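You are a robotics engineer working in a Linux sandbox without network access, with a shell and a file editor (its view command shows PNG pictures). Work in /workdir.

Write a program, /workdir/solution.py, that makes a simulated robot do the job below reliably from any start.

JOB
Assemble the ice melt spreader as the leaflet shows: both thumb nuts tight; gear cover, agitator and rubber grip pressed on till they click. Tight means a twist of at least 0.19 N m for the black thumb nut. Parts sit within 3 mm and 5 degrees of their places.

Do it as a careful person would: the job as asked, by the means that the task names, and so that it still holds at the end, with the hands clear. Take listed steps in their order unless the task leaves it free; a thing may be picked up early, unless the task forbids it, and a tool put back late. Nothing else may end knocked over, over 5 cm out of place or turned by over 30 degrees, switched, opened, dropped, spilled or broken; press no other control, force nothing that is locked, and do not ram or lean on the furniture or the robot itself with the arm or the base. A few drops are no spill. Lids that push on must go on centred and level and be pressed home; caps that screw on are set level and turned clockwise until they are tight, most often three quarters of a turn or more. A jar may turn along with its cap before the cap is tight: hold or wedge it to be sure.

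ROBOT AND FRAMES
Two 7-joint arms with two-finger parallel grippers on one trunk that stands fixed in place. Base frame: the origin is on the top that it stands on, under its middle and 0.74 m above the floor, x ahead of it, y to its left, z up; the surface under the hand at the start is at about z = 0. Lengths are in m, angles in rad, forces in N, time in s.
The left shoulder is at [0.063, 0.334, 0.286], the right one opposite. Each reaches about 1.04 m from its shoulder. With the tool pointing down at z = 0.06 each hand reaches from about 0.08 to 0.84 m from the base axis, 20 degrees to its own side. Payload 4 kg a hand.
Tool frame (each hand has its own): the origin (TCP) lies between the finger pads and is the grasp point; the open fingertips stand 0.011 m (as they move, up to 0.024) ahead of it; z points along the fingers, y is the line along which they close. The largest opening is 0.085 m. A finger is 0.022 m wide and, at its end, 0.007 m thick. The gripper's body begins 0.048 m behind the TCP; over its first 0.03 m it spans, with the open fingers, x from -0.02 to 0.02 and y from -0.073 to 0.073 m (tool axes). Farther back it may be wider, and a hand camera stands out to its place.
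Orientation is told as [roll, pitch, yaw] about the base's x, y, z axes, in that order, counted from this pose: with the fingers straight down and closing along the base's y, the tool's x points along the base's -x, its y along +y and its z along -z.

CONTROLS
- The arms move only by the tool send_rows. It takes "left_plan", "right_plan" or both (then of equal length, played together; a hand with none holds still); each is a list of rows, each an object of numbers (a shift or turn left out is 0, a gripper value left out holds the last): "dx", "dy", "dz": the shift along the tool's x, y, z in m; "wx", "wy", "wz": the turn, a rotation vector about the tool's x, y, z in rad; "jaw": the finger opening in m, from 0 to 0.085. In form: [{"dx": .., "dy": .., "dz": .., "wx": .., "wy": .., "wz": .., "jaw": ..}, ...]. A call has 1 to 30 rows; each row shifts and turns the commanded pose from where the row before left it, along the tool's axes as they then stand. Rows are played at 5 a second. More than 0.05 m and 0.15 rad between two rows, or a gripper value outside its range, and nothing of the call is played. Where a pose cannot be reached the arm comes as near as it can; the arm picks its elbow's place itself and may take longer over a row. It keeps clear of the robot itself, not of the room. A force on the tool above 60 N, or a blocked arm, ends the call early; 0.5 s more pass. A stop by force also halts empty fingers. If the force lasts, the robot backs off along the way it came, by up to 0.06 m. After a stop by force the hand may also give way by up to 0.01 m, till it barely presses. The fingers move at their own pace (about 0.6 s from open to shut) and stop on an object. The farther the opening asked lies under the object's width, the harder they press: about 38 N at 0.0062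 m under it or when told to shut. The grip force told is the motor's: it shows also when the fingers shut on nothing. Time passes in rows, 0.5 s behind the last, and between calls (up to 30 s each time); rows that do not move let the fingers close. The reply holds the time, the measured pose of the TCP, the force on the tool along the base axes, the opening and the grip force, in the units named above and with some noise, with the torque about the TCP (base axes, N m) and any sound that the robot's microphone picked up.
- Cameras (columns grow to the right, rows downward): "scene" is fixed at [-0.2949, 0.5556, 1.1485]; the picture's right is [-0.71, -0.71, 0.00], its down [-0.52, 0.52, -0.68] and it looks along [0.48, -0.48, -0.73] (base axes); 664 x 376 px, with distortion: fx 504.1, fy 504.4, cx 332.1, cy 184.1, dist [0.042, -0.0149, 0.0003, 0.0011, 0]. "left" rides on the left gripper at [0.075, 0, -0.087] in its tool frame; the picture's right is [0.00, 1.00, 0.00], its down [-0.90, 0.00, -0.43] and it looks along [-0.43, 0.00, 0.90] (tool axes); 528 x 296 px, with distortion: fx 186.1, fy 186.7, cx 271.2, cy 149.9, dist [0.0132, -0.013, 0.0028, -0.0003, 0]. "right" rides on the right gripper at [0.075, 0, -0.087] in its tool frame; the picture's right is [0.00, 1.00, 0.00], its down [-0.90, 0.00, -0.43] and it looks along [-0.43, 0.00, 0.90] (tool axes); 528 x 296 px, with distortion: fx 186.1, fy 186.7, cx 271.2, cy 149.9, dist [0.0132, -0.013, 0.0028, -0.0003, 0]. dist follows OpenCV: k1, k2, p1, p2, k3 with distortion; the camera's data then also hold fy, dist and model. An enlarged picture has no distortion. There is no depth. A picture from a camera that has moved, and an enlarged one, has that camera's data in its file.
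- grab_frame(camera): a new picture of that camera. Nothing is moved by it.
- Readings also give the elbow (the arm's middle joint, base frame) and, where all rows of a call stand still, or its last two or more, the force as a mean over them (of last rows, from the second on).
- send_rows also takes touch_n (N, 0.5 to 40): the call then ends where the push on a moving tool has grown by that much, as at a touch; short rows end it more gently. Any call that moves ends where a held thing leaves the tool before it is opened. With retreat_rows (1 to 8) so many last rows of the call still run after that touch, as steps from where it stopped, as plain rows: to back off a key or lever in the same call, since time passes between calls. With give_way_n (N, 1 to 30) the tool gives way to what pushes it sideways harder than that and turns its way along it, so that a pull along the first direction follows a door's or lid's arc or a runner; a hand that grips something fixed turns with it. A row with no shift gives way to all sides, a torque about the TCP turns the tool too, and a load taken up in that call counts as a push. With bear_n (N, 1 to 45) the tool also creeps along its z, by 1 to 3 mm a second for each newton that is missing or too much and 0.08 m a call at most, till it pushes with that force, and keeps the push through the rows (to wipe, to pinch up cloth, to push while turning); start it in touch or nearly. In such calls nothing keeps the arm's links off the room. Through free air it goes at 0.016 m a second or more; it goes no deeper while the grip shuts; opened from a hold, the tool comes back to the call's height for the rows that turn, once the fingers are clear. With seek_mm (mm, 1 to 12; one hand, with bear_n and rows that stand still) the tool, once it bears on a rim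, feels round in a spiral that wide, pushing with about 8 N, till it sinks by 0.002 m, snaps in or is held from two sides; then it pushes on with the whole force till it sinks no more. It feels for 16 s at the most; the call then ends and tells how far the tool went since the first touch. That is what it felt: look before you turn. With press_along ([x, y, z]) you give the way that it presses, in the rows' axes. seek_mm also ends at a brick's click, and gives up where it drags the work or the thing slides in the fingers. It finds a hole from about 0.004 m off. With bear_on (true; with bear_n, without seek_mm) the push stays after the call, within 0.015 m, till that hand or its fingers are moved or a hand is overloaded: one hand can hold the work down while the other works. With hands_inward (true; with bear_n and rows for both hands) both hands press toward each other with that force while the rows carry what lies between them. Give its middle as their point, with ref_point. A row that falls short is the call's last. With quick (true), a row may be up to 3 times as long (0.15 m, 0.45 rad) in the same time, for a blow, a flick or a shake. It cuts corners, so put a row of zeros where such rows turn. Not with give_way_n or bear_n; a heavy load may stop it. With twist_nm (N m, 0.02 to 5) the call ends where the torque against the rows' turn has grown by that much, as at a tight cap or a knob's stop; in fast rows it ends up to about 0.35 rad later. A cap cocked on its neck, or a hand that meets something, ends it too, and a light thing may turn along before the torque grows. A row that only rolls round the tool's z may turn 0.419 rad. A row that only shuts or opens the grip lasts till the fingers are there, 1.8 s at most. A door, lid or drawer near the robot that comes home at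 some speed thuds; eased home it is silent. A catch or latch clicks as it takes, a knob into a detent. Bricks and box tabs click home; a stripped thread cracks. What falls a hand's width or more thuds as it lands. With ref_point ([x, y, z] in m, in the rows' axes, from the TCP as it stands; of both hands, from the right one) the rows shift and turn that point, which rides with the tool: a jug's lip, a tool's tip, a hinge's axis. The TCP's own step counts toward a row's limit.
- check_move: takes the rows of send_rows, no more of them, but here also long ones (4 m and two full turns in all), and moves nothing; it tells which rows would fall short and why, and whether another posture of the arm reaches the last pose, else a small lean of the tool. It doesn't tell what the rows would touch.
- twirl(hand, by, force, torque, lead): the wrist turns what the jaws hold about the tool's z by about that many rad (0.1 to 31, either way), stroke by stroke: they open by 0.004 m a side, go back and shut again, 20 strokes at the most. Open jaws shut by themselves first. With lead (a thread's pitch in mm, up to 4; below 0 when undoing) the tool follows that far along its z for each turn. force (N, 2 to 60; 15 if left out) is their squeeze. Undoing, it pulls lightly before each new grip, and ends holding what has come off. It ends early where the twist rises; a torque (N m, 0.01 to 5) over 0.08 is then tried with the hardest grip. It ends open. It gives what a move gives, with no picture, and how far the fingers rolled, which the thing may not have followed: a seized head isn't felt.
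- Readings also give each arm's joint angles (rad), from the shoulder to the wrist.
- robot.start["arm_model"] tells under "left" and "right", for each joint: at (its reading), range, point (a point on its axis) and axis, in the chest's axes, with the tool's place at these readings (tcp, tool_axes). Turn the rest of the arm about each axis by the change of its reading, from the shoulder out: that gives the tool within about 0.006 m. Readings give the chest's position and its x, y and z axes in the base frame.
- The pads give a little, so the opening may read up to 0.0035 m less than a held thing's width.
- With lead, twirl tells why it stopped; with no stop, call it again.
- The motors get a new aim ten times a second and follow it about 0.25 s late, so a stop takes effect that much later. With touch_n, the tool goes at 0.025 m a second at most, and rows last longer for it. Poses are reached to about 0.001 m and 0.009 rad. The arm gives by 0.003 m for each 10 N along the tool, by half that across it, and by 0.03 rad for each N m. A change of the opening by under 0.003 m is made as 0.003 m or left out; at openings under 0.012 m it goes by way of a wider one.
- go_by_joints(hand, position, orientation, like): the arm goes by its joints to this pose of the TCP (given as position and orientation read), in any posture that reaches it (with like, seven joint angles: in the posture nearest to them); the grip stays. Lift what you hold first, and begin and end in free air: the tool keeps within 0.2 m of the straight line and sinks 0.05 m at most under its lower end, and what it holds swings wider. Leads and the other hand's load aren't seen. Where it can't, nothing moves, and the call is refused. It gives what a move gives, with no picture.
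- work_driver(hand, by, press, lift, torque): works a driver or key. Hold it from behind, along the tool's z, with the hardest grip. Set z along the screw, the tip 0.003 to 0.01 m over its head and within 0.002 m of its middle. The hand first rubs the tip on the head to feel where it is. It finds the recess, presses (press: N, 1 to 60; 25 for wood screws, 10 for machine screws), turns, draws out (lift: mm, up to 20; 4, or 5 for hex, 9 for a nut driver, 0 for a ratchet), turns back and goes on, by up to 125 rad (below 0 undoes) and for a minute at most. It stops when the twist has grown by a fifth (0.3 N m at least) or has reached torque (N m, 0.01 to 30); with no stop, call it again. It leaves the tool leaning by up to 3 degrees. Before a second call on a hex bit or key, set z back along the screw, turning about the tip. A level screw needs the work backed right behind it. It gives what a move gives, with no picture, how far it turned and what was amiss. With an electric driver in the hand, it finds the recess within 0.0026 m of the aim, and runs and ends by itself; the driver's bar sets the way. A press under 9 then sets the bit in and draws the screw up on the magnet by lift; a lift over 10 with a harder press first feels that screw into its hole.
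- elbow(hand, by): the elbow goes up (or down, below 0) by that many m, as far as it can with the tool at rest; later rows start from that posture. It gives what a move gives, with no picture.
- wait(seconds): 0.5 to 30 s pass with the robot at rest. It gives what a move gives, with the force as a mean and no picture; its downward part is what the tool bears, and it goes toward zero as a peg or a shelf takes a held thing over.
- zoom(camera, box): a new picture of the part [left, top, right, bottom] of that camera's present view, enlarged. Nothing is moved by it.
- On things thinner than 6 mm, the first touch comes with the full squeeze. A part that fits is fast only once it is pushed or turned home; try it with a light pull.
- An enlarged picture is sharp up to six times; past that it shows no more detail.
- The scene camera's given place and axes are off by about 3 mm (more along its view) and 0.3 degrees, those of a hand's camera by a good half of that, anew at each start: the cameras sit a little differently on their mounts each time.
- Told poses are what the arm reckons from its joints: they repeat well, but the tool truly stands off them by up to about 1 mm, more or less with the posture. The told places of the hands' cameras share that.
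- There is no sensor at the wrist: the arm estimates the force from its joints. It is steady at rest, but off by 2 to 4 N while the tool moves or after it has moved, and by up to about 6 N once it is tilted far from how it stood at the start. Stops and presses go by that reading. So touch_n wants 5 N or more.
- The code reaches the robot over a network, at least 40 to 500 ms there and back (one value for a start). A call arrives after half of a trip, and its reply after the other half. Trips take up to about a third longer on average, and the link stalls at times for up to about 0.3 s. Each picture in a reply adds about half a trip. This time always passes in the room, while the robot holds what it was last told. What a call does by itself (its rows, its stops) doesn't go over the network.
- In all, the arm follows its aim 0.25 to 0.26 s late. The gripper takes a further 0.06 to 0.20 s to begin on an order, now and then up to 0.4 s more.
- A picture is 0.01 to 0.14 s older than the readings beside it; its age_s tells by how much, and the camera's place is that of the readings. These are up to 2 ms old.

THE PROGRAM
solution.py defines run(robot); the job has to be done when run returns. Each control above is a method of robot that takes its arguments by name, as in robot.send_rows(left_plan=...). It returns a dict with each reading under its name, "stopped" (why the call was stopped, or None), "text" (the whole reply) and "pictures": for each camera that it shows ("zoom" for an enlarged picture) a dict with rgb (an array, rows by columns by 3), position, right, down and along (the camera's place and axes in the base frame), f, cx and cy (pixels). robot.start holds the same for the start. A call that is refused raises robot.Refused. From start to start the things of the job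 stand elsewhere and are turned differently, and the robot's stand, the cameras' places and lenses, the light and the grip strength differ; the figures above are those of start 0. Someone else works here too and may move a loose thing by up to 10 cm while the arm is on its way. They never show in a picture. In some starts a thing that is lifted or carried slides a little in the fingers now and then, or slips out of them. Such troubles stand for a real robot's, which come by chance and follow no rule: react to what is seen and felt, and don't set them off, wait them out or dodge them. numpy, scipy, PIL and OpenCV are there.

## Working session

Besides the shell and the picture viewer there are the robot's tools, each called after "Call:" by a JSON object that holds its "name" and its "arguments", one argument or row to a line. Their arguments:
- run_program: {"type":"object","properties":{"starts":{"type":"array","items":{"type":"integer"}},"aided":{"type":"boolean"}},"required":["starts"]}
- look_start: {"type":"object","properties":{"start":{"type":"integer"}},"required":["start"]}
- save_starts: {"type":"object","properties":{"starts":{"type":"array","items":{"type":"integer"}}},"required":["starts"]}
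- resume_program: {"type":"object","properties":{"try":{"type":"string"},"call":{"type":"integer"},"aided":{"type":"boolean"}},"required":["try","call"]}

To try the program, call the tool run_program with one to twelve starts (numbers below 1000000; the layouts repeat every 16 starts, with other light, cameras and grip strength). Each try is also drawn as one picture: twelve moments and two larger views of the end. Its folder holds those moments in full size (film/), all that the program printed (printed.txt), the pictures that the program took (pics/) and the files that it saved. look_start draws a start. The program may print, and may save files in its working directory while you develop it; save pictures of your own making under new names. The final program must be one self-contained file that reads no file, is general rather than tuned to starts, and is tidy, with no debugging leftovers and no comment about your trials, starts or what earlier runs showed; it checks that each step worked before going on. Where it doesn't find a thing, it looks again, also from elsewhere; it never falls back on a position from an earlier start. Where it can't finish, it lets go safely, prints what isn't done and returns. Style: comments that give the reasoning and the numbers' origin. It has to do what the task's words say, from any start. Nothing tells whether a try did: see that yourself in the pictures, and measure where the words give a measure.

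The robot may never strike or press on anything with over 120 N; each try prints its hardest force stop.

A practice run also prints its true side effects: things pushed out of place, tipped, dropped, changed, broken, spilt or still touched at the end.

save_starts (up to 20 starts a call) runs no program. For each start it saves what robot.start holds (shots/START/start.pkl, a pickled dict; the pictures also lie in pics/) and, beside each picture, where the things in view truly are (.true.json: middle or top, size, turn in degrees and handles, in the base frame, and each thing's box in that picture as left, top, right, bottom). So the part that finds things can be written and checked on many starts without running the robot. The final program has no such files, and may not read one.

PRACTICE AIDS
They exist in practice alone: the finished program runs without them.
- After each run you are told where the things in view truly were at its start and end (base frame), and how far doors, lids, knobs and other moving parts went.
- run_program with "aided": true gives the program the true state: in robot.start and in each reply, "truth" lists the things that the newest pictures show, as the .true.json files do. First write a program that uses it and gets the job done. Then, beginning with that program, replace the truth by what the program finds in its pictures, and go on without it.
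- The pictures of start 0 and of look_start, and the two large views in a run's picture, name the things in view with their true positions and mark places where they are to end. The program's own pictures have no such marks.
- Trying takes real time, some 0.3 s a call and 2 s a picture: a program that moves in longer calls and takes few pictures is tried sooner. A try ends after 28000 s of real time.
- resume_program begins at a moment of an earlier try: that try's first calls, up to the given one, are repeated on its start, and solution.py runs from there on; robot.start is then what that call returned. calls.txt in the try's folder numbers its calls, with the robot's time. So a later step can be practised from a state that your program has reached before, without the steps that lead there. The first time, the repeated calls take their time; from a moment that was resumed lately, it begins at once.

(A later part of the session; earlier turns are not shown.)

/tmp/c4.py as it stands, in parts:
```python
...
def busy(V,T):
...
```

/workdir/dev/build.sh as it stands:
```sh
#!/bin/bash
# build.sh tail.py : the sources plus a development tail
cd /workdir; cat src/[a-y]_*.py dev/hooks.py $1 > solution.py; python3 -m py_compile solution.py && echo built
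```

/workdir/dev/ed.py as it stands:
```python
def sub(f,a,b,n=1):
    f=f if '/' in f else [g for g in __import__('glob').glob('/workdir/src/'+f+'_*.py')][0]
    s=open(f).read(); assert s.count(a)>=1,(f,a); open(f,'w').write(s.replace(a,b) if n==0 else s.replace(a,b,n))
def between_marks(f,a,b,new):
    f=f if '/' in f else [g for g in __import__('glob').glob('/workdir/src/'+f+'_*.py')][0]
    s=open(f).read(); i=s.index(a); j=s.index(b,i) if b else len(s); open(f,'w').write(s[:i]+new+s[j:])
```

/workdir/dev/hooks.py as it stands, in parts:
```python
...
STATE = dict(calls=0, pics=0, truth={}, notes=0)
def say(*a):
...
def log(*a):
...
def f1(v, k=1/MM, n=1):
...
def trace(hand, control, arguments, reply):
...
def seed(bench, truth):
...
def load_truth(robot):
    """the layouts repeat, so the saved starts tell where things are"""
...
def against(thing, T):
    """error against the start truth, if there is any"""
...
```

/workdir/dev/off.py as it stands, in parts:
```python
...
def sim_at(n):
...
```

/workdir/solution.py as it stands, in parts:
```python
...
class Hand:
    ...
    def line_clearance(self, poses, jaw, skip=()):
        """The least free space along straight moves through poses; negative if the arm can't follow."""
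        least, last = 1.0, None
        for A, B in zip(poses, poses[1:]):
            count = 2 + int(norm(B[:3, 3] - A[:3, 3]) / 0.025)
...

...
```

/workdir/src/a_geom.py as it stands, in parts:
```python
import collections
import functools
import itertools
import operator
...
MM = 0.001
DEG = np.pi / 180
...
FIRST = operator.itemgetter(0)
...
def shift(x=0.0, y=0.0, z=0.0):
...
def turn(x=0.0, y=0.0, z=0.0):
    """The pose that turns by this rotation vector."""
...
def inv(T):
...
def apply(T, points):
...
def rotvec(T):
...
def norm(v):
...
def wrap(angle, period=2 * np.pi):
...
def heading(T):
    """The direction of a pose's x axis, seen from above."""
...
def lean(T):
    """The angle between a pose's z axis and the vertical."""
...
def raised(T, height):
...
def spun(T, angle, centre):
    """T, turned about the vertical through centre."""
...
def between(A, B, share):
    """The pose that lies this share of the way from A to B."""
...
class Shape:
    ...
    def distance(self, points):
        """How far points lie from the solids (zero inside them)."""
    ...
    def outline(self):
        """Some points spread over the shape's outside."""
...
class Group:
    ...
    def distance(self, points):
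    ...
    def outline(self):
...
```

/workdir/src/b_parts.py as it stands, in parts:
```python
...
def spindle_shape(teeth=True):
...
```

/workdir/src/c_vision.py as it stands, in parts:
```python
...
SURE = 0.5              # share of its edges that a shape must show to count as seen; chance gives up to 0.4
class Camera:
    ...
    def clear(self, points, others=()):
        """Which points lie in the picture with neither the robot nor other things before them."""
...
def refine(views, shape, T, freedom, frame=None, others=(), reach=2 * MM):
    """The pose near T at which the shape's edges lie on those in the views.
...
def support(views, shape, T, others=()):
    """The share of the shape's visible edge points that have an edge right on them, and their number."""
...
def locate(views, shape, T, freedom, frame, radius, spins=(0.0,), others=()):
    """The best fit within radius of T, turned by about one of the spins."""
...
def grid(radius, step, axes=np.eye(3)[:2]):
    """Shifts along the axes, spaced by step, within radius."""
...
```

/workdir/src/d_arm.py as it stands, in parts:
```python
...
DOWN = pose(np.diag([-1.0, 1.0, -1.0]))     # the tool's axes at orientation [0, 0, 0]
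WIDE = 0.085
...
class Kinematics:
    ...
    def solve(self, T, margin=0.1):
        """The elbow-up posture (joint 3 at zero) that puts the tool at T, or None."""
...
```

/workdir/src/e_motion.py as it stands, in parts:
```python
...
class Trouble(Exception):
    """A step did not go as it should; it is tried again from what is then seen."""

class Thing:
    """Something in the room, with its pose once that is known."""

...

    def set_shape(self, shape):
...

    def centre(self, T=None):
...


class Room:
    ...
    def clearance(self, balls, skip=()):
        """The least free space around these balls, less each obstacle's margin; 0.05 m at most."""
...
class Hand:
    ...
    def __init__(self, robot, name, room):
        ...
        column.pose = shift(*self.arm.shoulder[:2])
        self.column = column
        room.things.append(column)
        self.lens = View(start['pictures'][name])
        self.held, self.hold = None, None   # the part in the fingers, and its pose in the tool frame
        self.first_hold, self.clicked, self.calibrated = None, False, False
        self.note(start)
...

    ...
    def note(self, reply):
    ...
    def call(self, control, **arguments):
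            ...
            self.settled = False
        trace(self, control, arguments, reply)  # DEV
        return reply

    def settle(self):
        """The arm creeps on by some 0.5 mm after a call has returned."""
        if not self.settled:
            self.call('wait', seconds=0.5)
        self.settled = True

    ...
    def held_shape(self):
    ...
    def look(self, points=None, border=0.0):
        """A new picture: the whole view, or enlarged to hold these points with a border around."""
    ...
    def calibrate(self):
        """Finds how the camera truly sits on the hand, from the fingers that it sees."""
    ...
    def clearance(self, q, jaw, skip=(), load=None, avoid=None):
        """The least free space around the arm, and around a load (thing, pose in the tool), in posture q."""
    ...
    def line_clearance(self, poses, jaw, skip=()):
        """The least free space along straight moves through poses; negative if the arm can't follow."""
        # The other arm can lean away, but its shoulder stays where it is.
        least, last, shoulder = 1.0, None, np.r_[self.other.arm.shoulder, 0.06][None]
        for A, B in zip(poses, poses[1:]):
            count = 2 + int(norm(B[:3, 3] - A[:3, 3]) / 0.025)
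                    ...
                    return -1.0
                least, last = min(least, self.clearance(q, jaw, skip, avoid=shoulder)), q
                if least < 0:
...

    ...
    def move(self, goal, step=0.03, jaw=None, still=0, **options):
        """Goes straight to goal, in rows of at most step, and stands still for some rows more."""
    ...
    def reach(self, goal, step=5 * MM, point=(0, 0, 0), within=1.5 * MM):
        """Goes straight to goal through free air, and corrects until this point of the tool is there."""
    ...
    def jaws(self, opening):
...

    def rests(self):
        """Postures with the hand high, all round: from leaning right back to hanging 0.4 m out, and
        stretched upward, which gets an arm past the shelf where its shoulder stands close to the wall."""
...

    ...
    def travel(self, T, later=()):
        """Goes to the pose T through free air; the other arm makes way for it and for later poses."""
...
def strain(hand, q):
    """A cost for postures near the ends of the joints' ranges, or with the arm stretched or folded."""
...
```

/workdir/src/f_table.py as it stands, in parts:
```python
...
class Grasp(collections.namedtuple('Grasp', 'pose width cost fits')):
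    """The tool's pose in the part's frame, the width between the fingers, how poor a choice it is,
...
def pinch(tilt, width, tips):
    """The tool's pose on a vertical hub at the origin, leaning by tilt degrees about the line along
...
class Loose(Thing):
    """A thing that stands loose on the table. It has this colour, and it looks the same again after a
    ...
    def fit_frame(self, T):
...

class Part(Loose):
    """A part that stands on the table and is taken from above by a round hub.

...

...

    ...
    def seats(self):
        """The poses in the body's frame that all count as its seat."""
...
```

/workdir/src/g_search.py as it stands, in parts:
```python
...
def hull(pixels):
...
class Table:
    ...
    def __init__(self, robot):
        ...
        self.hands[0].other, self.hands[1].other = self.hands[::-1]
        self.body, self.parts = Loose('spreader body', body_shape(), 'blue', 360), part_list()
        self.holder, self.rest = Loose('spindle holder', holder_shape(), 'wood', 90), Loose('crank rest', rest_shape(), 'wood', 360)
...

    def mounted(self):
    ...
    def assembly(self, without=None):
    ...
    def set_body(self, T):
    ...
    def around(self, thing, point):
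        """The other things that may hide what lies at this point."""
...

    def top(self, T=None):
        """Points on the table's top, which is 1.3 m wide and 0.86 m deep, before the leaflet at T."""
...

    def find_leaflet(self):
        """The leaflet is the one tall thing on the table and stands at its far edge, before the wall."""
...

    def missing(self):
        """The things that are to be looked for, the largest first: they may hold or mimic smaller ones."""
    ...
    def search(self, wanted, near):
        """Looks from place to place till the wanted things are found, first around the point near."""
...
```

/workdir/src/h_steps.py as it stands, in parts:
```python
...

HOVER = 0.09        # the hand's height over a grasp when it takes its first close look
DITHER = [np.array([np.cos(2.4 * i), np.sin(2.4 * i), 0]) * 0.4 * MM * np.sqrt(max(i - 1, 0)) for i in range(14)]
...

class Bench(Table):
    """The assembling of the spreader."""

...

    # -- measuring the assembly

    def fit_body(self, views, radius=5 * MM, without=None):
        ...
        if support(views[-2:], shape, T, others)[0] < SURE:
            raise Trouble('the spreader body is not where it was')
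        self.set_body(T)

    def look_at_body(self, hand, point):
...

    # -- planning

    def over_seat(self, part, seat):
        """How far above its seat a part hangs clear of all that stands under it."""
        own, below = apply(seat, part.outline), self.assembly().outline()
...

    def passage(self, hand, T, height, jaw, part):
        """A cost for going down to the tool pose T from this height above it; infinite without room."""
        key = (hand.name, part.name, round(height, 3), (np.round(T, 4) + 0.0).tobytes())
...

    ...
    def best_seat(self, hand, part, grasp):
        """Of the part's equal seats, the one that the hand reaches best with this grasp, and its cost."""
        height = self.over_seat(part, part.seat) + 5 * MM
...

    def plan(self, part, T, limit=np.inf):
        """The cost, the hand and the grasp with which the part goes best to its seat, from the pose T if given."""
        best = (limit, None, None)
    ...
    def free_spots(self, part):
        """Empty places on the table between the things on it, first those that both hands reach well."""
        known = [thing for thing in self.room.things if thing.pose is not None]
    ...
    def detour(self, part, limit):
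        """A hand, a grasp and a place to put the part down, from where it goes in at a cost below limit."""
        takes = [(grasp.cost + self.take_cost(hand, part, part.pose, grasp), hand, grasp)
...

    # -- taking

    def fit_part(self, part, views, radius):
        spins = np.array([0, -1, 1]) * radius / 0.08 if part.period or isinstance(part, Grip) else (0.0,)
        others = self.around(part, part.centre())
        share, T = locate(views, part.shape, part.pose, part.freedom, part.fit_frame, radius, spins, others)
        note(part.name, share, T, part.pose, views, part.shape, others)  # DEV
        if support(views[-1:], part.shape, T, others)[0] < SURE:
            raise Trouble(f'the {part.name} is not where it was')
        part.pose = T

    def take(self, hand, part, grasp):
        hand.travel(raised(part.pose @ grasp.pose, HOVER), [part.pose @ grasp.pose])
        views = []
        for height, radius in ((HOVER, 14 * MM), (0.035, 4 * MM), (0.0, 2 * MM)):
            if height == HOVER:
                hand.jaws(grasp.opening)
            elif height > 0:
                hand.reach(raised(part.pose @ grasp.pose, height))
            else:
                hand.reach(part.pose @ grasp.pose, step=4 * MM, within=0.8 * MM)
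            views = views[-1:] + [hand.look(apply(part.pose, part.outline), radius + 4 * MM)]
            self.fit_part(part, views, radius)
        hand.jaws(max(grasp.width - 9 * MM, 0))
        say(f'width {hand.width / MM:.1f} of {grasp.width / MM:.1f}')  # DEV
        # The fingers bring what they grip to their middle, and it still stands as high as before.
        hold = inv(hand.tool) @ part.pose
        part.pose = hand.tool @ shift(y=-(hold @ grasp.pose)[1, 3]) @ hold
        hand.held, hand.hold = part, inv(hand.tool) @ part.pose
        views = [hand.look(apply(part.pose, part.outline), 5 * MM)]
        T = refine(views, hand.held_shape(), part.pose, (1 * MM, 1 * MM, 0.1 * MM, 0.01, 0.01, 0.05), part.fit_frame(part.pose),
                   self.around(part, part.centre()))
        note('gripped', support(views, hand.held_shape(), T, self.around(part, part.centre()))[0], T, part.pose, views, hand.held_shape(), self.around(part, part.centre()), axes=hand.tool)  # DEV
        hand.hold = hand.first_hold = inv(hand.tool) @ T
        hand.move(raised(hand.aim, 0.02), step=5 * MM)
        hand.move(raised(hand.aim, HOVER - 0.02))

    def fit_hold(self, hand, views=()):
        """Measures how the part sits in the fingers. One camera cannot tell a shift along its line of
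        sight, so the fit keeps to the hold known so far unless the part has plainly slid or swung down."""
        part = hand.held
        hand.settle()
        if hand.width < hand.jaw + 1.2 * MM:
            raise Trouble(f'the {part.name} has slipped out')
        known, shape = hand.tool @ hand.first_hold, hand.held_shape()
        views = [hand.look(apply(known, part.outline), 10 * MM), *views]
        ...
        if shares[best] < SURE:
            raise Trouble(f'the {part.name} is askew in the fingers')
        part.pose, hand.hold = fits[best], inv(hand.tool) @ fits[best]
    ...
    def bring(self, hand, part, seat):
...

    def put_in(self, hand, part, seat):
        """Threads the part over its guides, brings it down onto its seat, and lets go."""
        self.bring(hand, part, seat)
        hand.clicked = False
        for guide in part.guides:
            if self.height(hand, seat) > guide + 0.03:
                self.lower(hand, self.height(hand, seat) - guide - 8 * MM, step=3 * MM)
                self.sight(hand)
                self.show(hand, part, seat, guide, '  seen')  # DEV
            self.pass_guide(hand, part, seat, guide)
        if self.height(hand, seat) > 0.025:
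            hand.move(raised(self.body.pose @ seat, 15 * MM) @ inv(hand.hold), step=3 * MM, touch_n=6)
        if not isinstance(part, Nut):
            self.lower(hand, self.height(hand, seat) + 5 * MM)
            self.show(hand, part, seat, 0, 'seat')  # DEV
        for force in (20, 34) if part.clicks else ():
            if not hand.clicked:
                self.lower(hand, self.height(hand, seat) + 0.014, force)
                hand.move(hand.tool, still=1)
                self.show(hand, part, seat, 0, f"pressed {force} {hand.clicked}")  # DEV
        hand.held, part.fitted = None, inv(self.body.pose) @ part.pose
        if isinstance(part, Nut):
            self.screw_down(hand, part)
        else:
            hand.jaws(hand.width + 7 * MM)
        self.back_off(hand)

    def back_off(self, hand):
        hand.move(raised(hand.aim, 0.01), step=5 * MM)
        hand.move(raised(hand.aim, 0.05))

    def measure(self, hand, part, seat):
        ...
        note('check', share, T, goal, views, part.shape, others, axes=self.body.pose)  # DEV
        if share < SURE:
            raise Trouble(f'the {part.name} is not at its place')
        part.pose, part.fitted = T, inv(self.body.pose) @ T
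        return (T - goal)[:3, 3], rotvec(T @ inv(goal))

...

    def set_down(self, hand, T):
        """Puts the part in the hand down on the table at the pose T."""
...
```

```bash
cd /workdir && cp -r src /tmp/src_bak1 && cat > src/h_plan.py <<'E'


# ---------------------------------------------------------------- choosing hands and grasps

HOVER = 0.09        # the hand's height over a grasp when it takes its first close look
EASY, AWKWARD = 2.5, 3.5        # costs of a plan; a hand that leans by 30 degrees costs 2


class Planner(Table):
    """Finds the ways in which the parts can be moved without the hands touching anything else."""

    def __init__(self, robot):
        super().__init__(robot)
        self.passages = {}
        self.mishaps = collections.Counter()        # by hand and part; a hand that has failed costs more

    def over_seat(self, part, seat):
        """How far above its seat a part hangs clear of all that stands under it."""
        own, below = apply(seat, part.outline), self.assembly(part).outline()
        near = cdist(below[:, :2], own[:, :2]).min(1) < 20 * MM
        return max(below[near, 2].max() - own[:, 2].min(), part.guides[0]) + 12 * MM

    def passage(self, hand, T, height, jaw, skip):
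        """A cost for going down to the tool pose T from this height above it; infinite without room."""
        key = (hand, skip, round(height, 3), (np.round(T, 4) + 0.0).tobytes())
        if key not in self.passages:
            q = hand.arm.solve(T, 0.2)
            room = -1 if q is None else hand.line_clearance([raised(T, height), T], jaw, [skip])
            self.passages[key] = np.inf if room < 0 else strain(hand, q) + max(0.0, 1 - room / 0.008)
        return self.passages[key]

    def take_cost(self, hand, part, T, grasp):
        return self.passage(hand, T @ grasp.pose, HOVER, grasp.opening, part)

    def best_seat(self, hand, part, grasp):
        """Of the part's equal seats, the one that the hand reaches best with this grasp, and its cost."""
        height = self.over_seat(part, part.seat) + 5 * MM
        return min(((self.passage(hand, self.body.pose @ seat @ grasp.pose, height, grasp.width + 6 * MM, part), seat)
                    for seat in part.seats()), key=FIRST)

    def can_twirl(self, hand, nut):
        """Whether the hand's camera has room to swing all round while the nut is screwed down."""
        over = self.body.pose @ nut.seat @ pinch(0, nut.width, nut.tips)
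        postures = [hand.arm.solve(over @ turn(z=angle * DEG)) for angle in range(0, 360, 20)]
        return all(q is None or hand.clearance(q, 0.04, [nut], avoid=hand.other.shoulder) > 0 for q in postures)

    def plan(self, part, T, limit=np.inf):
        """The cost, the hand and the grasp with which the part goes best to its seat, from the pose T if given."""
        best = (limit, None, None)
        hands = [hand for hand in self.hands if not isinstance(part, Nut) or self.can_twirl(hand, part)]
        for grasp, hand in itertools.product(sorted(part.grasps(), key=lambda grasp: grasp.cost), hands):
            cost = grasp.cost + self.mishaps[hand, part]
            if cost < best[0] and grasp.fits:
                cost += 0 if T is None else 0.5 * self.take_cost(hand, part, T, grasp)
                if cost < best[0]:
                    best = min(best, (cost + self.best_seat(hand, part, grasp)[0], hand, grasp), key=FIRST)
        return best

    def free_spots(self, part):
        """Empty places on the table between the things on it, first those that both hands reach well."""
        known = [thing for thing in self.room.things if thing.pose is not None]
        table = hull([thing.centre()[:2] for thing in known] + [point[:2] for point in self.top(-0.1)])
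        spots = []
        for x, y, _ in grid(0.36, 0.04) + (0.4, 0, 0):
            others = [thing for thing in known if thing is not part]
            room = min(thing.shape.distance(apply(inv(thing.pose), [(x, y, 0.01), (x, y, 0.1)])).min() for thing in others)
            if room > part.radius + 0.012 and cv2.pointPolygonTest(table, (x, y), False) > 0:
                spots.append((np.hypot(x - 0.4, y) - 3 * min(room - part.radius, 0.05), np.array([x, y, 0])))
        return [spot for _, spot in sorted(spots, key=FIRST)]

    def put_downs(self, part, takes):
        """For each free spot, the ways (cost, hand, grasp, pose) to put the part down there after these takes."""
        lying = part.lying(part.pose)
        for spot in self.free_spots(part)[:25] if takes else []:
            options = []
            for angle in np.arange(12) * 30 * DEG:
                T = shift(*spot) @ turn(z=angle) @ shift(*-part.centre(lying) * (1, 1, 0)) @ lying
                options.append((*min(((c + self.take_cost(h, part, T, g), h, g) for c, h, g in takes), key=FIRST), T))
            yield sorted([option for option in options if option[0] < np.inf], key=FIRST)

    def detour(self, part, limit):
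        """A hand, a grasp and a place to put the part down, from where it goes in at a cost below limit."""
        takes = [(grasp.cost + self.mishaps[hand, part] + self.take_cost(hand, part, part.pose, grasp), hand, grasp)
                 for grasp in part.grasps() for hand in self.hands]
        for options in self.put_downs(part, sorted([take for take in takes if take[0] < np.inf], key=FIRST)[:6]):
            for _, hand, grasp, T in options[:12 if part.period or not part.stands else 1]:
                if self.plan(part, T, limit)[1]:
                    return hand, grasp, T
        return None

    def hardest(self, T, limit):
        """The highest cost of putting any part in, if the bare body stood at T."""
        poses, worst = [(thing, thing.pose) for thing in (self.body, *self.parts)], 0
        self.body.pose = T
        self.passages.clear()
        for part in self.parts:
            worst = max(worst, self.plan(part, None, limit)[0]) if worst < limit else worst
            part.fitted, part.pose = part.seat, T @ part.seat
        for thing, thing.pose in poses:
            thing.fitted = None
        self.passages.clear()
        return worst

    def better_stand(self):
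        """A hand, a grasp and a pose to push the bare body to, where it stands so close to an arm that a
        part is awkward to put in. It stays within 45 mm and 27 degrees of where it was."""
        body, others = self.body, [thing for thing in self.known() if thing is not self.body]
        best = (self.hardest(body.pose, 9) - 0.5, None)
        takes = [(grasp.cost + self.passage(hand, body.pose @ grasp.pose, HOVER, grasp.opening, None), hand, grasp)
                 for grasp in body.grasps() for hand in self.hands if best[0] > AWKWARD - 0.5]
        for offset, angle in itertools.product(grid(45 * MM, 15 * MM), np.array([0, -27, 27]) * DEG) if takes else []:
            T = shift(*offset) @ spun(body.pose, angle, body.centre())
            swept = np.vstack([apply(between(body.pose, T, share), body.outline) for share in (0.3, 0.6, 1)])
            if min(thing.shape.distance(apply(inv(thing.pose), swept)).min() for thing in others) > 10 * MM:
                cost = self.hardest(T, best[0]) + 8 * norm(offset) + 0.4 * abs(angle)
                if cost < best[0]:
                    effort, hand, grasp = min(((c + self.take_cost(h, body, T, g), h, g) for c, h, g in takes), key=FIRST)
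                    best = (cost, (hand, grasp, T)) if effort < np.inf else best
        say('stand', best[0], best[1] and (best[1][0].name, f1((best[1][2] - body.pose)[:2, 3]), wrap(heading(best[1][2]) - heading(body.pose)) / DEG))  # DEV
        return best[1]
E
cat > /tmp/e.py <<'E'
exec(open('/workdir/dev/ed.py').read())
import os
os.rename('/workdir/src/h_steps.py','/workdir/src/i_steps.py')
between_marks('i','HOVER = 0.09','DITHER','')
between_marks('i','class Bench(Table):','    # -- measuring the assembly','''class Bench(Planner):
    """The assembling of the spreader."""

''')
between_marks('i','    # -- planning','    # -- taking','')
sub('e','''        # The other arm can lean away, but its shoulder stays where it is.
        least, last, shoulder = 1.0, None, np.r_[self.other.arm.shoulder, 0.06][None]
''','''        least, last = 1.0, None
''')
sub('e','avoid=shoulder))','avoid=self.other.shoulder))')
sub('e','''        self.column = column
''','''        self.column = column
        self.shoulder = np.r_[self.arm.shoulder, 0.06][None]       # a ball that stays even when the arm leans away
''')
between_marks('g','    def top(self, T=None):','    def find_leaflet','''    def top(self, grow=0.0):
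        """Points on the table's top, which is 1.3 m wide and 0.86 m deep, before and beside the leaflet."""
        points = [(x, y, 0) for x in np.arange(-0.68 - grow, 0.05 + grow, 0.03) for y in np.arange(-0.6 - grow, 0.61 + grow, 0.03)]
        return apply(self.leaflet.pose, [p for p in points if p[0] < -0.1 or abs(p[1]) > 0.23])

''')
sub('f','''class Part(Loose):''','''class Body(Loose):
    def grasps(self):
        """It can be pushed over the table by the gearbox's flat sides."""
        return [Grasp(shift(x * MM) @ turn(z=yaw) @ pinch(tilt, 62 * MM, 38), 62 * MM, abs(tilt) / 15 + abs(x) / 20, False)
                for x in (-6, 0, 6) for yaw in (0, np.pi) for tilt in (0, 12, -12, 24, -24)]


class Part(Loose):''')
sub('g',"Loose('spreader body'","Body('spreader body'")
E
python3 /tmp/e.py; cat > dev/t6.py <<'E'
exec(open('/workdir/dev/off.py').read())
for n in map(int,sys.argv[1:]):
  b=sim_at(n); t=time.time(); print(n,'%.1f'%b.hardest(b.body.pose,9),'%.1fs'%(time.time()-t),end=' '); b.better_stand(); print('   %.1fs'%(time.time()-t))
E
(python3 dev/t6.py 0 1 2 3 4 5 6 7 > /tmp/o1 2>&1 & python3 dev/t6.py 8 9 10 11 12 13 14 15 > /tmp/o2 2>&1; wait); cat /tmp/o1 /tmp/o2 | paste - -
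```

```text
0 3.0 4.2s stand 2.503967188122375 None	   8.3s
1 1.7 3.9s stand 1.2277813711902583 None	   7.9s
2 1.1 3.8s stand 0.6249921697559881 None	   7.6s
3 5.0 4.6s stand 1.7328576836103413 ('right', '-3.1 -12.8', -27.0)	   169.3s
4 3.2 4.0s stand 2.6979540088133147 None	   8.0s
5 3.8 3.9s stand 1.3105353885538917 ('right', '-4.3 -11.4', -27.0)	   101.5s
6 2.0 3.8s stand 1.5455926243607863 None	   7.6s
7 1.2 4.4s stand 0.705510697528474 None	   8.9s
8 1.1 4.0s stand 0.6329930965387733 None	   7.9s
9 1.1 4.0s stand 0.626698962601516 None	   8.1s
10 2.3 4.3s stand 1.7853441374237295 None	   8.6s
11 1.7 4.5s stand 1.201095493030123 None	   9.0s
12 1.1 4.3s stand 0.6442200833747329 None	   8.6s
13 2.1 6.2s stand 1.5640239144874206 None	   12.3s
14 1.3 4.4s stand 0.835631996648742 None	   8.8s
15 9.0 0.2s stand 1.836073819594746 ('right', '-8.7 -53.5', 27.0)	   19.9s
```

```bash
cd /workdir && cat > /tmp/e.py <<'E'
exec(open('/workdir/dev/ed.py').read())
between_marks('h','    def hardest(','',"""    def hardest(self, T, limit):
        \"\"\"The highest cost of putting any part in, if the bare body stood at T.\"\"\"
        home, poses, worst = self.body.pose, [part.pose for part in self.parts], 0
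        self.body.pose = T
        self.passages.clear()
        for part in self.parts:
            worst = max(worst, self.plan(part, None, limit)[0]) if worst < limit else worst
            part.fitted, part.pose = part.seat, T @ part.seat
        for part, before in zip(self.parts, poses):
            part.fitted, part.pose = None, before
        self.body.pose = home
        self.passages.clear()
        return worst

    def better_stand(self):
        \"\"\"A hand, a grasp and a pose to push the bare body to, if it stands so close to an arm that a
        part is awkward to put in. The smallest push that helps is taken.\"\"\"
        body, others = self.body, [thing for thing in self.known() if thing is not self.body]
        cost = self.hardest(body.pose, 9)
        if cost < AWKWARD:
            return None
        takes = [(grasp.cost + self.passage(hand, body.pose @ grasp.pose, HOVER, grasp.opening, None), hand, grasp)
                 for grasp in body.grasps() for hand in self.hands]
        pushes = itertools.product(grid(45 * MM, 15 * MM), np.array([0, -25, 25]) * DEG)
        best = None
        for offset, angle in sorted(pushes, key=lambda push: norm(push[0]) + 0.03 * abs(push[1])):
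            T = shift(*offset) @ spun(body.pose, angle, body.centre())
            swept = np.vstack([apply(between(body.pose, T, share), body.outline) for share in (0.3, 0.6, 1)])
            if cost > EASY and min(thing.shape.distance(apply(inv(thing.pose), swept)).min() for thing in others) > 10 * MM:
                effort, hand, grasp = min(((c + self.take_cost(h, body, T, g), h, g) for c, h, g in takes), key=FIRST)
                found = self.hardest(T, cost - 0.5) if effort < np.inf else cost
                if found < cost - 0.5:
                    cost, best = found, (hand, grasp, T)
        say('stand', cost, best and (best[0].name, f1((best[2] - body.pose)[:2, 3]), wrap(heading(best[2]) - heading(body.pose)) / DEG))  # DEV
        return best
""")

sub('e','''        trace(self, control, arguments, reply)  # DEV
        return reply
''','''        trace(self, control, arguments, reply)  # DEV
        # The jaws are told to go well under a part's width, and only the part keeps them from it.
        if self.held and self.width < self.jaw + 1.2 * MM:
            part, self.held, self.aim = self.held, None, self.tool
            part.lose(part.lying(part.pose))
            raise Trouble(f'the {part.name} has slipped out')
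        return reply
''')
sub('f','''    def rests(self):
        """The ways in which it may lie on the table, as poses at the origin."""''','''    def lose(self, T=None):
        """It has to be looked for anew. Its last pose, or T, tells where to begin."""
        self.lost, self.pose = True, self.pose if T is None else T

    def rests(self):
        """The ways in which it may lie on the table, as poses at the origin."""''')

sub('i','''            raise Trouble('the spreader body is not where it was')''','''            self.body.lose()
            raise Trouble('the spreader body is not where it was')''')
between_marks('i','    def fit_part(','    def fit_hold(','''    def fit_part(self, part, views, radius):
        spins = np.array([0, -1, 1]) * radius / 0.08 if part.period or isinstance(part, Grip) else (0.0,)
        others = self.around(part, part.centre())
        share, T = locate(views, part.shape, part.pose, part.freedom, part.fit_frame, radius, spins, others)
        note(part.name, share, T, part.pose, views, part.shape, others)  # DEV
        if support(views[-1:], part.shape, T, others)[0] < SURE:
            part.lose()
            raise Trouble(f'the {part.name} is not where it was')
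        part.pose = T
        # From afar, the two ends of these parts look much alike.
        if isinstance(part, (Cover, Grip)) and radius > 3 * MM:
            other, T = locate(views, part.shape, spun(T, np.pi, part.centre()), part.freedom, part.fit_frame, 4 * MM, (0.0,), others)
            say(f'  flip {share:.2f} {other:.2f}', against(part, part.pose))  # DEV
            if other > share + 0.02:
                part.pose = T
                raise Trouble(f'the {part.name} lies the other way round')

    def grip(self, hand, part, grasp):
        """Goes down on a part, looking at it from three heights, and shuts the fingers on it."""
        hand.travel(raised(part.pose @ grasp.pose, HOVER), [part.pose @ grasp.pose])
        views = []
        for height, radius in ((HOVER, 14 * MM), (0.035, 4 * MM), (0.0, 2 * MM)):
            if height == HOVER:
                hand.jaws(grasp.opening)
            elif height > 0:
                hand.reach(raised(part.pose @ grasp.pose, height))
            else:
                hand.reach(part.pose @ grasp.pose, step=4 * MM, within=0.8 * MM)
            views = views[-1:] + [hand.look(apply(part.pose, part.outline), radius + 4 * MM)]
            self.fit_part(part, views, radius)
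        hand.jaws(max(grasp.width - 9 * MM, 0))
        say(f'width {hand.width / MM:.1f} of {grasp.width / MM:.1f}')  # DEV
        if not hand.jaw + 1.2 * MM < hand.width < grasp.width + 3 * MM:
            part.lose()
            raise Trouble(f'the {part.name} is not between the fingers')

    def take(self, hand, part, grasp):
        """Grips a part and finds how it sits in the fingers."""
        self.grip(hand, part, grasp)
        # The fingers bring what they grip to their middle, and it still stands as high as before.
        hold = inv(hand.tool) @ part.pose
        part.pose = hand.tool @ shift(y=-(hold @ grasp.pose)[1, 3]) @ hold
        hand.held, hand.hold, hand.grasp, part.fitted = part, inv(hand.tool) @ part.pose, grasp, None
        views = [hand.look(apply(part.pose, part.outline), 5 * MM)]
        T = refine(views, hand.held_shape(), part.pose, (1 * MM, 1 * MM, 0.1 * MM, 0.01, 0.01, 0.05), part.fit_frame(part.pose),
                   self.around(part, part.centre()))
        note('gripped', support(views, hand.held_shape(), T, self.around(part, part.centre()))[0], T, part.pose, views, hand.held_shape(), self.around(part, part.centre()), axes=hand.tool)  # DEV
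        hand.hold = hand.first_hold = inv(hand.tool) @ T

    def lift(self, hand):
        hand.move(raised(hand.aim, 0.02), step=5 * MM)
        hand.move(raised(hand.aim, HOVER - 0.02))

''')
sub('e','''        self.first_hold, self.clicked, self.calibrated = None, False, False''','''        self.grasp, self.first_hold = None, None    # the hold as it was planned, and as it first came out
        self.clicked, self.calibrated = False, False''')
sub('i','''        if hand.width < hand.jaw + 1.2 * MM:
            raise Trouble(f'the {part.name} has slipped out')
''','')
between_marks('i','    def put_in(','    def back_off(','''    def put_in(self, hand, part, seat):
        """Threads the part over its guides."""
        self.bring(hand, part, seat)
        hand.clicked = False
        for guide in part.guides:
            if self.height(hand, seat) > guide + 0.03:
                self.lower(hand, self.height(hand, seat) - guide - 8 * MM, step=3 * MM)
                self.sight(hand)
                self.show(hand, part, seat, guide, '  seen')  # DEV
            self.pass_guide(hand, part, seat, guide)

    def put_home(self, hand, part, seat):
        """Brings the part down onto its seat, presses or screws it fast, and lets go."""
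        if self.height(hand, seat) > 0.025:
            hand.move(raised(self.body.pose @ seat, 15 * MM) @ inv(hand.hold), step=3 * MM, touch_n=6)
        if not isinstance(part, Nut):
            self.lower(hand, self.height(hand, seat) + 5 * MM)
            self.show(hand, part, seat, 0, 'seat')  # DEV
        for force in (20, 34) if part.clicks else ():
            if not hand.clicked:
                self.lower(hand, self.height(hand, seat) + 0.014, force)
                hand.move(hand.tool, still=1)
                self.show(hand, part, seat, 0, f"pressed {force} {hand.clicked}")  # DEV
        hand.held, part.fitted = None, inv(self.body.pose) @ part.pose
        if isinstance(part, Nut):
            self.screw_down(hand, part)
        else:
            hand.jaws(hand.width + 7 * MM)
        self.back_off(hand)

''')
sub('i','''        if share < SURE:
            raise Trouble(f'the {part.name} is not at its place')''','''        if share < SURE:
            part.fitted = None
            part.lose()
            raise Trouble(f'the {part.name} is not at its place')''')
between_marks('i','    def set_down(','','''    # -- the whole job

    def set_down(self, hand, T):
        """Puts the part in the hand down on the table at the pose T."""
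        part = hand.held
        hand.travel(raised(T @ inv(hand.hold), HOVER), [T @ inv(hand.hold)])
        with contextlib.suppress(Askew):
            self.fit_hold(hand)
        hand.reach(raised(T @ inv(hand.hold), 15 * MM))
        self.lower(hand, 30 * MM)
        part.pose, hand.held = part.lying(part.pose), None
        hand.jaws(hand.width + 16 * MM)
        hand.move(raised(hand.aim, HOVER))

    def put_aside(self, hand):
        """Frees a hand of its part, on whatever free spot it reaches."""
        self.passages.clear()
        grasp = hand.grasp._replace(pose=inv(hand.hold))
        for options in filter(None, self.put_downs(hand.held, [(0, hand, grasp)])):
            return self.set_down(hand, options[0][-1])
        raise Trouble(f'there is no room to put the {hand.held.name} down')

    def push_body(self, hand, grasp, T):
        self.grip(hand, self.body, grasp)
        hand.move(T @ inv(self.body.pose) @ hand.aim, step=4 * MM, touch_n=20)
        self.set_body(hand.tool @ inv(grasp.pose))
        hand.jaws(grasp.opening)
        self.lift(hand)
        self.fit_body(self.look_at_body(hand, self.body.centre()), 12 * MM)

    def fetch(self, part):
        """Takes a part up with the hand and the grasp that put it in best."""
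        self.passages.clear()
        cost, hand, grasp = self.plan(part, part.pose)
        # Setting a part down and taking it anew is worth it where the hand would lean far.
        detour = cost > AWKWARD and (self.detour(part, EASY) or self.detour(part, min(cost - 1, 9)))
        if detour:
            self.busy, grasp, T = detour
            say(f'== {part.name}: detour by {self.busy.name}, tilt {np.degrees(lean(part.pose @ grasp.pose @ DOWN)):.0f} cost {cost:.1f} to {f1(T[:2, 3], n=0)}')  # DEV
            self.take(self.busy, part, grasp)
            self.lift(self.busy)
            self.set_down(self.busy, T)
            self.passages.clear()
            cost, hand, grasp = self.plan(part, part.pose)
        if hand is None:
            raise Trouble(f'no hand can bring the {part.name} to its place')
        say(f'== {part.name}: {hand.name}, tilt {np.degrees(lean(part.pose @ grasp.pose @ DOWN)):.0f} cost {cost:.1f}')  # DEV
        self.busy = hand
        self.take(hand, part, grasp)

    def install(self, part):
        """One attempt at a part, from wherever it is: on the table, in a hand, or not quite in its place."""
        self.find([self.body, part])
        push = None if self.mounted() or self.busy.held or self.body.pushed else self.better_stand()
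        if push:
            self.busy = push[0]
            self.push_body(*push)
            self.body.pushed = True
        # A part that is on but not home is only pressed on, since pulling at it would lift the body.
        threaded = part.clicks and part.fitted is not None and part.fitted[2, 3] < part.seat[2, 3] + part.guides[0] - 3 * MM
        if not self.busy.held:
            self.fetch(part)
        hand = self.busy
        cost, seat = self.best_seat(hand, part, hand.grasp)
        if threaded:
            seat = min(part.seats(), key=lambda seat: norm(rotvec(inv(self.body.pose @ seat) @ part.pose)))
        elif cost == np.inf:
            raise Askew(f'the {part.name} cannot be put in as it is held')
        else:
            self.lift(hand)
            self.put_in(hand, part, seat)
        self.put_home(hand, part, seat)
        offset, turned = self.measure(hand, part, seat)
        say(f'checked {f1(offset)} rot {f1(turned, 1 / DEG)}')  # DEV
        if norm(offset) > 2.5 * MM or (part.period and abs(turned[2]) > 4 * DEG):
            raise Trouble(f'the {part.name} is not home')
        if part.clicks and not hand.clicked:
            raise Trouble(f'the {part.name} has not clicked')
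        part.fitted = seat
        if part is self.parts[0]:
            part.set_shape(spindle_shape(teeth=False))
        hand.jaws(WIDE)

    def rise(self, hand):
        """Takes a hand straight up out of its work, letting go of all but a part that it carries."""
        hand.settle()
        hand.aim = hand.tool
        if not hand.held:
            hand.jaws(hand.width + 8 * MM)
        for _ in range(8):
            if hand.clearance(hand.q, hand.width, load=hand.held and (hand.held, hand.hold)) > 0.04 and hand.tool[2, 3] > 0.2:
                break
            if hand.arm.solve(raised(hand.aim, 0.04), 0.05) is not None:
                hand.move(raised(hand.aim, 0.04), step=0.01)
        if not hand.held:
            hand.jaws(WIDE)

    def fit(self, part):
        """Gets a part into its place; after each mishap it goes on from what is then seen."""
        trouble = None
        for attempt in range(9):
            try:
                if trouble:
                    self.rise(self.busy)
                    self.mishaps[self.busy, part] += 0.4
                    if self.busy.held and (isinstance(trouble, Askew) or attempt % 2 == 0):
                        self.put_aside(self.busy)
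                return self.install(part)
            except Trouble as found:
                trouble = found
                print(f'Mishap: {trouble}.')
                log('MISHAP', trouble, traceback.format_exc())  # DEV
        raise trouble

    def withdraw(self):
        """Leaves the hands empty and clear of the work."""
        with contextlib.suppress(Trouble):
            self.rise(self.busy)
            if self.busy.held:
                self.put_aside(self.busy)
                self.rise(self.busy)


def run(robot):
    bench = Bench(robot)
    STATE['bench'] = bench; load_truth(robot)  # DEV
    left = list(bench.parts)
    try:
        bench.find_leaflet()
        bench.search(bench.missing(), apply(bench.leaflet.pose, (-0.35, 0, 0)))
        while left:
            bench.fit(left[0])
            left.pop(0)
    except Trouble as trouble:
        print(f'Given up, as {trouble}. Not fitted: {", ".join(part.name for part in left)}.')
    else:
        print('The spreader is assembled.')
    bench.withdraw()
''')
sub('i','''    """The assembling of the spreader."""
''','''    """The assembling of the spreader."""

    def __init__(self, robot):
        super().__init__(robot)
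        self.busy = self.hands[0]       # the hand that has worked last
''')
sub('i',"raise Trouble(f'the {part.name} is askew in the fingers')","raise Askew(f'the {part.name} is askew in the fingers')")
sub('e','''class Thing:''','''class Askew(Trouble):
    """The part sits so badly in the fingers that it has to be put down and taken anew."""


class Thing:''')
sub('a','import collections\n','import collections\nimport contextlib\n')
sub('f','''class Body(Loose):
''','''class Body(Loose):
    pushed = False

''')
open('/workdir/src/g_search.py','a').write('''
    def find(self, things):
        """Makes sure that these things are found. If one stays missing, another may have been taken for it."""
        for thing, doubt in itertools.product(things, (False, True)):
            if thing.lost:
                near = apply(self.leaflet.pose, (-0.35, 0, 0)) if thing.pose is None else thing.centre()
                for other in self.parts if doubt else []:
                    other.lost |= other.fitted is None and all(hand.held is not other for hand in self.hands)
                # The spindle is found by its holder, and the crank's rest may have been moved along with it.
                self.holder.lost |= thing is self.parts[0]
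                self.rest.lost |= thing is self.parts[1]
                self.search([thing], near * (1, 1, 0))
            if thing.lost and doubt:
                raise Trouble(f'the {thing.name} is not to be found')
''')
E
python3 /tmp/e.py; cat > dev/tail5.py <<'E'

def run(robot):
    b = Bench(robot); STATE['bench'] = b; load_truth(robot); seed(b, STATE['truth0'])
    for h in b.hands: h.calibrate()
    hand, grasp, T = b.better_stand()
    T = shift(0, -0.02) @ spun(T, 20 * DEG, b.body.centre(T))
    b.push_body(hand, grasp, T)
    say(f1((b.body.pose - T)[:3, 3]), (heading(b.body.pose) - heading(T)) / DEG)
E
dev/build.sh dev/tail5.py
```

```text
built
```

Call:
{"name": "run_program", "arguments": {
  "starts": [15],
  "aided": true
}}

```text
start 15: the program crashed; ended at 68 s after 17 calls; force stops 0; side effects: spread body is still touched; picture: runs/032_start15/film.png
truly, at the start (base frame, m): spreader body middle [0.169, 0.162, 0.061], turned 121.0 degrees; gear spindle middle [0.404, 0.359, 0.064], turned -91.0 degrees; gear crank middle [0.274, -0.107, 0.025], turned 106.0 degrees; spinner disc middle [0.202, 0.586, 0.011], turned 117.0 degrees; hopper deck middle [0.471, 0.49, 0.009], turned -84.0 degrees; flow disc middle [0.368, 0.214, 0.01], turned -112.0 degrees; hopper middle [0.343, -0.313, 0.04], turned -72.0 degrees; lump sieve middle [0.062, -0.153, 0.012], turned -90.0 degrees; gear cover middle [0.177, 0.338, 0.018], turned 88.0 degrees; black thumb nut middle [0.224, 0.008, 0.008], turned -38.0 degrees; black thumb nut middle [0.204, 0.443, 0.008], turned 111.0 degrees; agitator middle [0.301, 0.109, 0.009], turned 124.0 degrees; rubber grip middle [0.31, -0.013, 0.015], turned 0.0 degrees; spindle holder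 middle [0.404, 0.359, 0.008], turned -91.0 degrees; crank rest middle [0.41, -0.047, 0.027], turned -90.0 degrees; spreader leaflet middle [0.572, 0.15, 0.133], turned -92.0 degrees
truly, at the end (base frame, m): spreader body middle [0.169, 0.161, 0.061], turned 121.0 degrees; gear spindle middle [0.404, 0.359, 0.064], turned -91.0 degrees; gear crank middle [0.274, -0.107, 0.025], turned 106.0 degrees; spinner disc middle [0.202, 0.586, 0.011], turned 117.0 degrees; hopper deck middle [0.471, 0.49, 0.009], turned -84.0 degrees; flow disc middle [0.368, 0.214, 0.01], turned -112.0 degrees; hopper middle [0.343, -0.313, 0.04], turned -72.0 degrees; lump sieve middle [0.062, -0.153, 0.012], turned -90.0 degrees; gear cover middle [0.177, 0.338, 0.018], turned 88.0 degrees; black thumb nut middle [0.224, 0.008, 0.008], turned -38.0 degrees; black thumb nut middle [0.204, 0.443, 0.008], turned 111.0 degrees; agitator middle [0.301, 0.109, 0.009], turned 124.0 degrees; rubber grip middle [0.31, -0.013, 0.015], turned 0.0 degrees; spindle holder middle [0.404, 0.359, 0.008], turned -91.0 degrees; crank rest middle [0.41, -0.047, 0.027], turned -90.0 degrees; spreader leaflet middle [0.572, 0.15, 0.133], turned -92.0 degrees
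stand 1.2916494340437548 ('right', '-8.2 -52.7', 24.999999999999996)
width 68.0 of 62.0
Traceback (most recent call last):
  File "solution.py", line 2204, in run
    b.push_body(hand, grasp, T)
    ~~~~~~~~~~~^^^^^^^^^^^^^^^^
  File "solution.py", line 1965, in push_body
    self.grip(hand, self.body, grasp)
    ~~~~~~~~~^^^^^^^^^^^^^^^^^^^^^^^^
  File "solution.py", line 1720, in grip
    raise Trouble(f'the {part.name} is not between the fingers')
<run_path>.Trouble: the spreader body is not between the fingers
```

```bash
cd /workdir && tail -12 runs/032_start15/log.txt | cut -c1-200; ls runs/032_start15; python3 dev/show.py 15 2 1 3 4 5
```

```text
  [6] t37 l go_by_joints  p 217.6 434.4 447.0 F 0 1 1 Tz -0.06 w 85.2  
  [7] t40 l go_by_joints  p 97.9 366.0 491.2 F 2 0 1 Tz -0.05 w 85.2  
  [8] t48 r go_by_joints  p 292.3 99.5 243.7 F -1 -1 0 Tz 0.06 w 85.2  
  [9] t55 r go_by_joints  p 155.7 184.3 146.4 F 0 -1 1 Tz 0.11 w 85.2  
  [10] t57 r send_rows  p 155.7 184.2 146.4 F 0 -1 1 Tz 0.11 w 80.1  
n3 spreader body s0.96 d -0.6 -0.2 0.8 r 0.2 0.1 0.2
  [13] t62 r send_rows {'touch_n': 8} p 154.9 183.8 92.5 F -1 -1 1 Tz 0.18 w 80.1  
n4 spreader body s0.95 d 0.2 0.1 -0.1 r 0.0 -0.1 0.0
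  [15] t66 r send_rows {'touch_n': 8} p 154.7 184.1 57.5 F -0 -1 0 Tz 0.13 w 80.1  
n5 spreader body s0.92 d 0.0 -0.1 -0.1 r -0.0 0.1 0.0
  [17] t68 r send_rows  p 154.7 183.9 57.9 F -0 -3 2 Tz 0.21 w 68.0  
width 68.0 of 62.0
calls.txt
film
film.png
log.txt
n1.pkl
n2.pkl
n3.pkl
n4.pkl
n5.pkl
pics
printed.txt
solution.py
states.pkl
```

View /tmp/a.png

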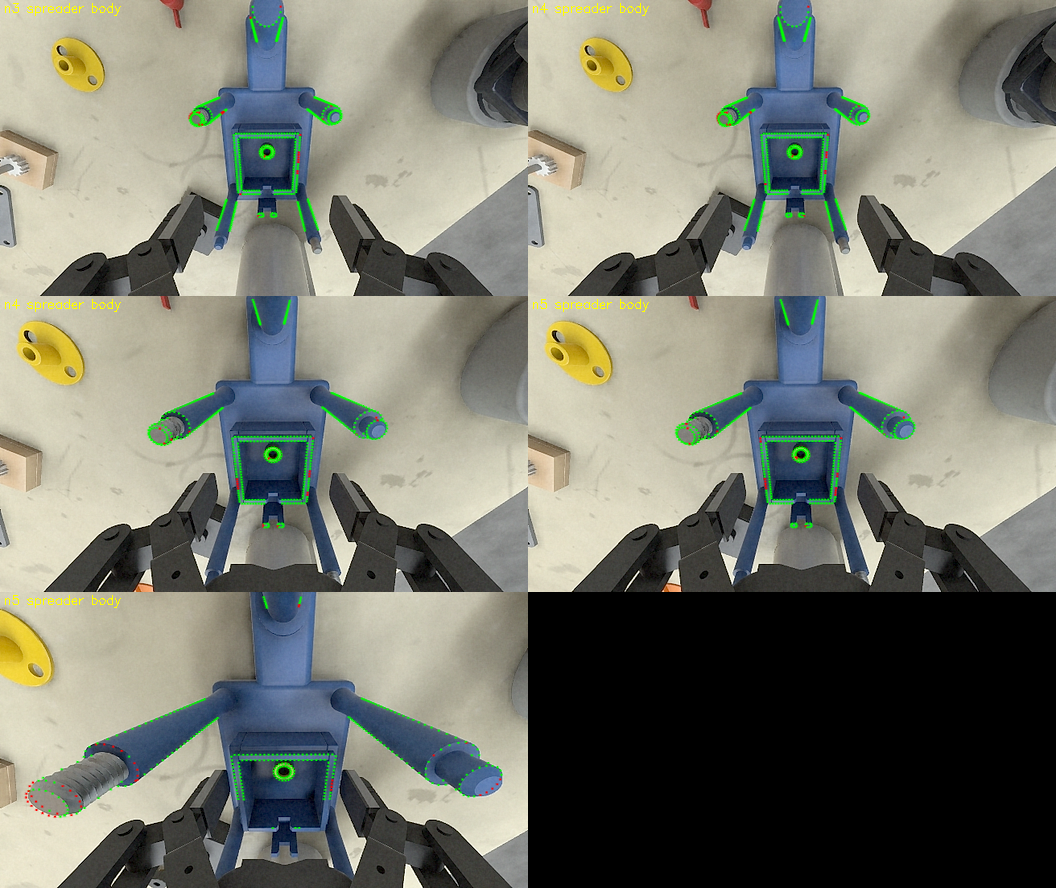

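```bash
cd /workdir && cat > /tmp/e.py <<'E'
exec(open('/workdir/dev/ed.py').read())
sub('f',"pinch(tilt, 62 * MM, 38), 62 * MM","pinch(tilt, 68 * MM, 38), 68 * MM")
E
python3 /tmp/e.py; dev/build.sh dev/tail5.py
```

```text
built
```

Call:
{"name": "run_program", "arguments": {
  "starts": [15],
  "aided": true
}}

```text
start 15: the program ran to its end; ended at 80 s after 24 calls; force stops 0; side effects: none; picture: runs/033_start15/film.png
truly, at the start (base frame, m): spreader body middle [0.169, 0.162, 0.061], turned 121.0 degrees; gear spindle middle [0.404, 0.359, 0.064], turned -91.0 degrees; gear crank middle [0.274, -0.107, 0.025], turned 106.0 degrees; spinner disc middle [0.202, 0.586, 0.011], turned 117.0 degrees; hopper deck middle [0.471, 0.49, 0.009], turned -84.0 degrees; flow disc middle [0.368, 0.214, 0.01], turned -112.0 degrees; hopper middle [0.343, -0.313, 0.04], turned -72.0 degrees; lump sieve middle [0.062, -0.153, 0.012], turned -90.0 degrees; gear cover middle [0.177, 0.338, 0.018], turned 88.0 degrees; black thumb nut middle [0.224, 0.008, 0.008], turned -38.0 degrees; black thumb nut middle [0.204, 0.443, 0.008], turned 111.0 degrees; agitator middle [0.301, 0.109, 0.009], turned 124.0 degrees; rubber grip middle [0.31, -0.013, 0.015], turned 0.0 degrees; spindle holder middle [0.404, 0.359, 0.008], turned -91.0 degrees; crank rest middle [0.41, -0.047, 0.027], turned -90.0 degrees; spreader leaflet middle [0.572, 0.15, 0.133], turned -92.0 degrees
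truly, at the end (base frame, m): spreader body middle [0.169, 0.097, 0.061], turned 166.0 degrees; gear spindle middle [0.404, 0.359, 0.064], turned -91.0 degrees; gear crank middle [0.274, -0.107, 0.025], turned 106.0 degrees; spinner disc middle [0.202, 0.586, 0.011], turned 117.0 degrees; hopper deck middle [0.471, 0.49, 0.009], turned -84.0 degrees; flow disc middle [0.368, 0.214, 0.01], turned -112.0 degrees; hopper middle [0.343, -0.313, 0.04], turned -72.0 degrees; lump sieve middle [0.062, -0.153, 0.012], turned -90.0 degrees; gear cover middle [0.177, 0.338, 0.018], turned 88.0 degrees; black thumb nut middle [0.224, 0.008, 0.008], turned -38.0 degrees; black thumb nut middle [0.204, 0.443, 0.008], turned 111.0 degrees; agitator middle [0.301, 0.109, 0.009], turned 124.0 degrees; rubber grip middle [0.31, -0.013, 0.015], turned 0.0 degrees; crank rest middle [0.41, -0.047, 0.027], turned -90.0 degrees; spindle holder middle [0.404, 0.359, 0.008], turned -91.0 degrees; spreader leaflet middle [0.572, 0.15, 0.133], turned -92.0 degrees
stand 1.2916494340437548 ('right', '-8.2 -52.7', 24.999999999999996)
width 68.0 of 68.0
-0.7 0.1 0.5 -0.07430685395287612
```

```bash
cd /workdir && sed -i 's/np.array(\[0, -25, 25\]) \* DEG/np.array([0, -25, 25, -50, 50]) * DEG/' src/h_plan.py && : > dev/tail0.py && dev/build.sh dev/tail0.py
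```

```text
built
```

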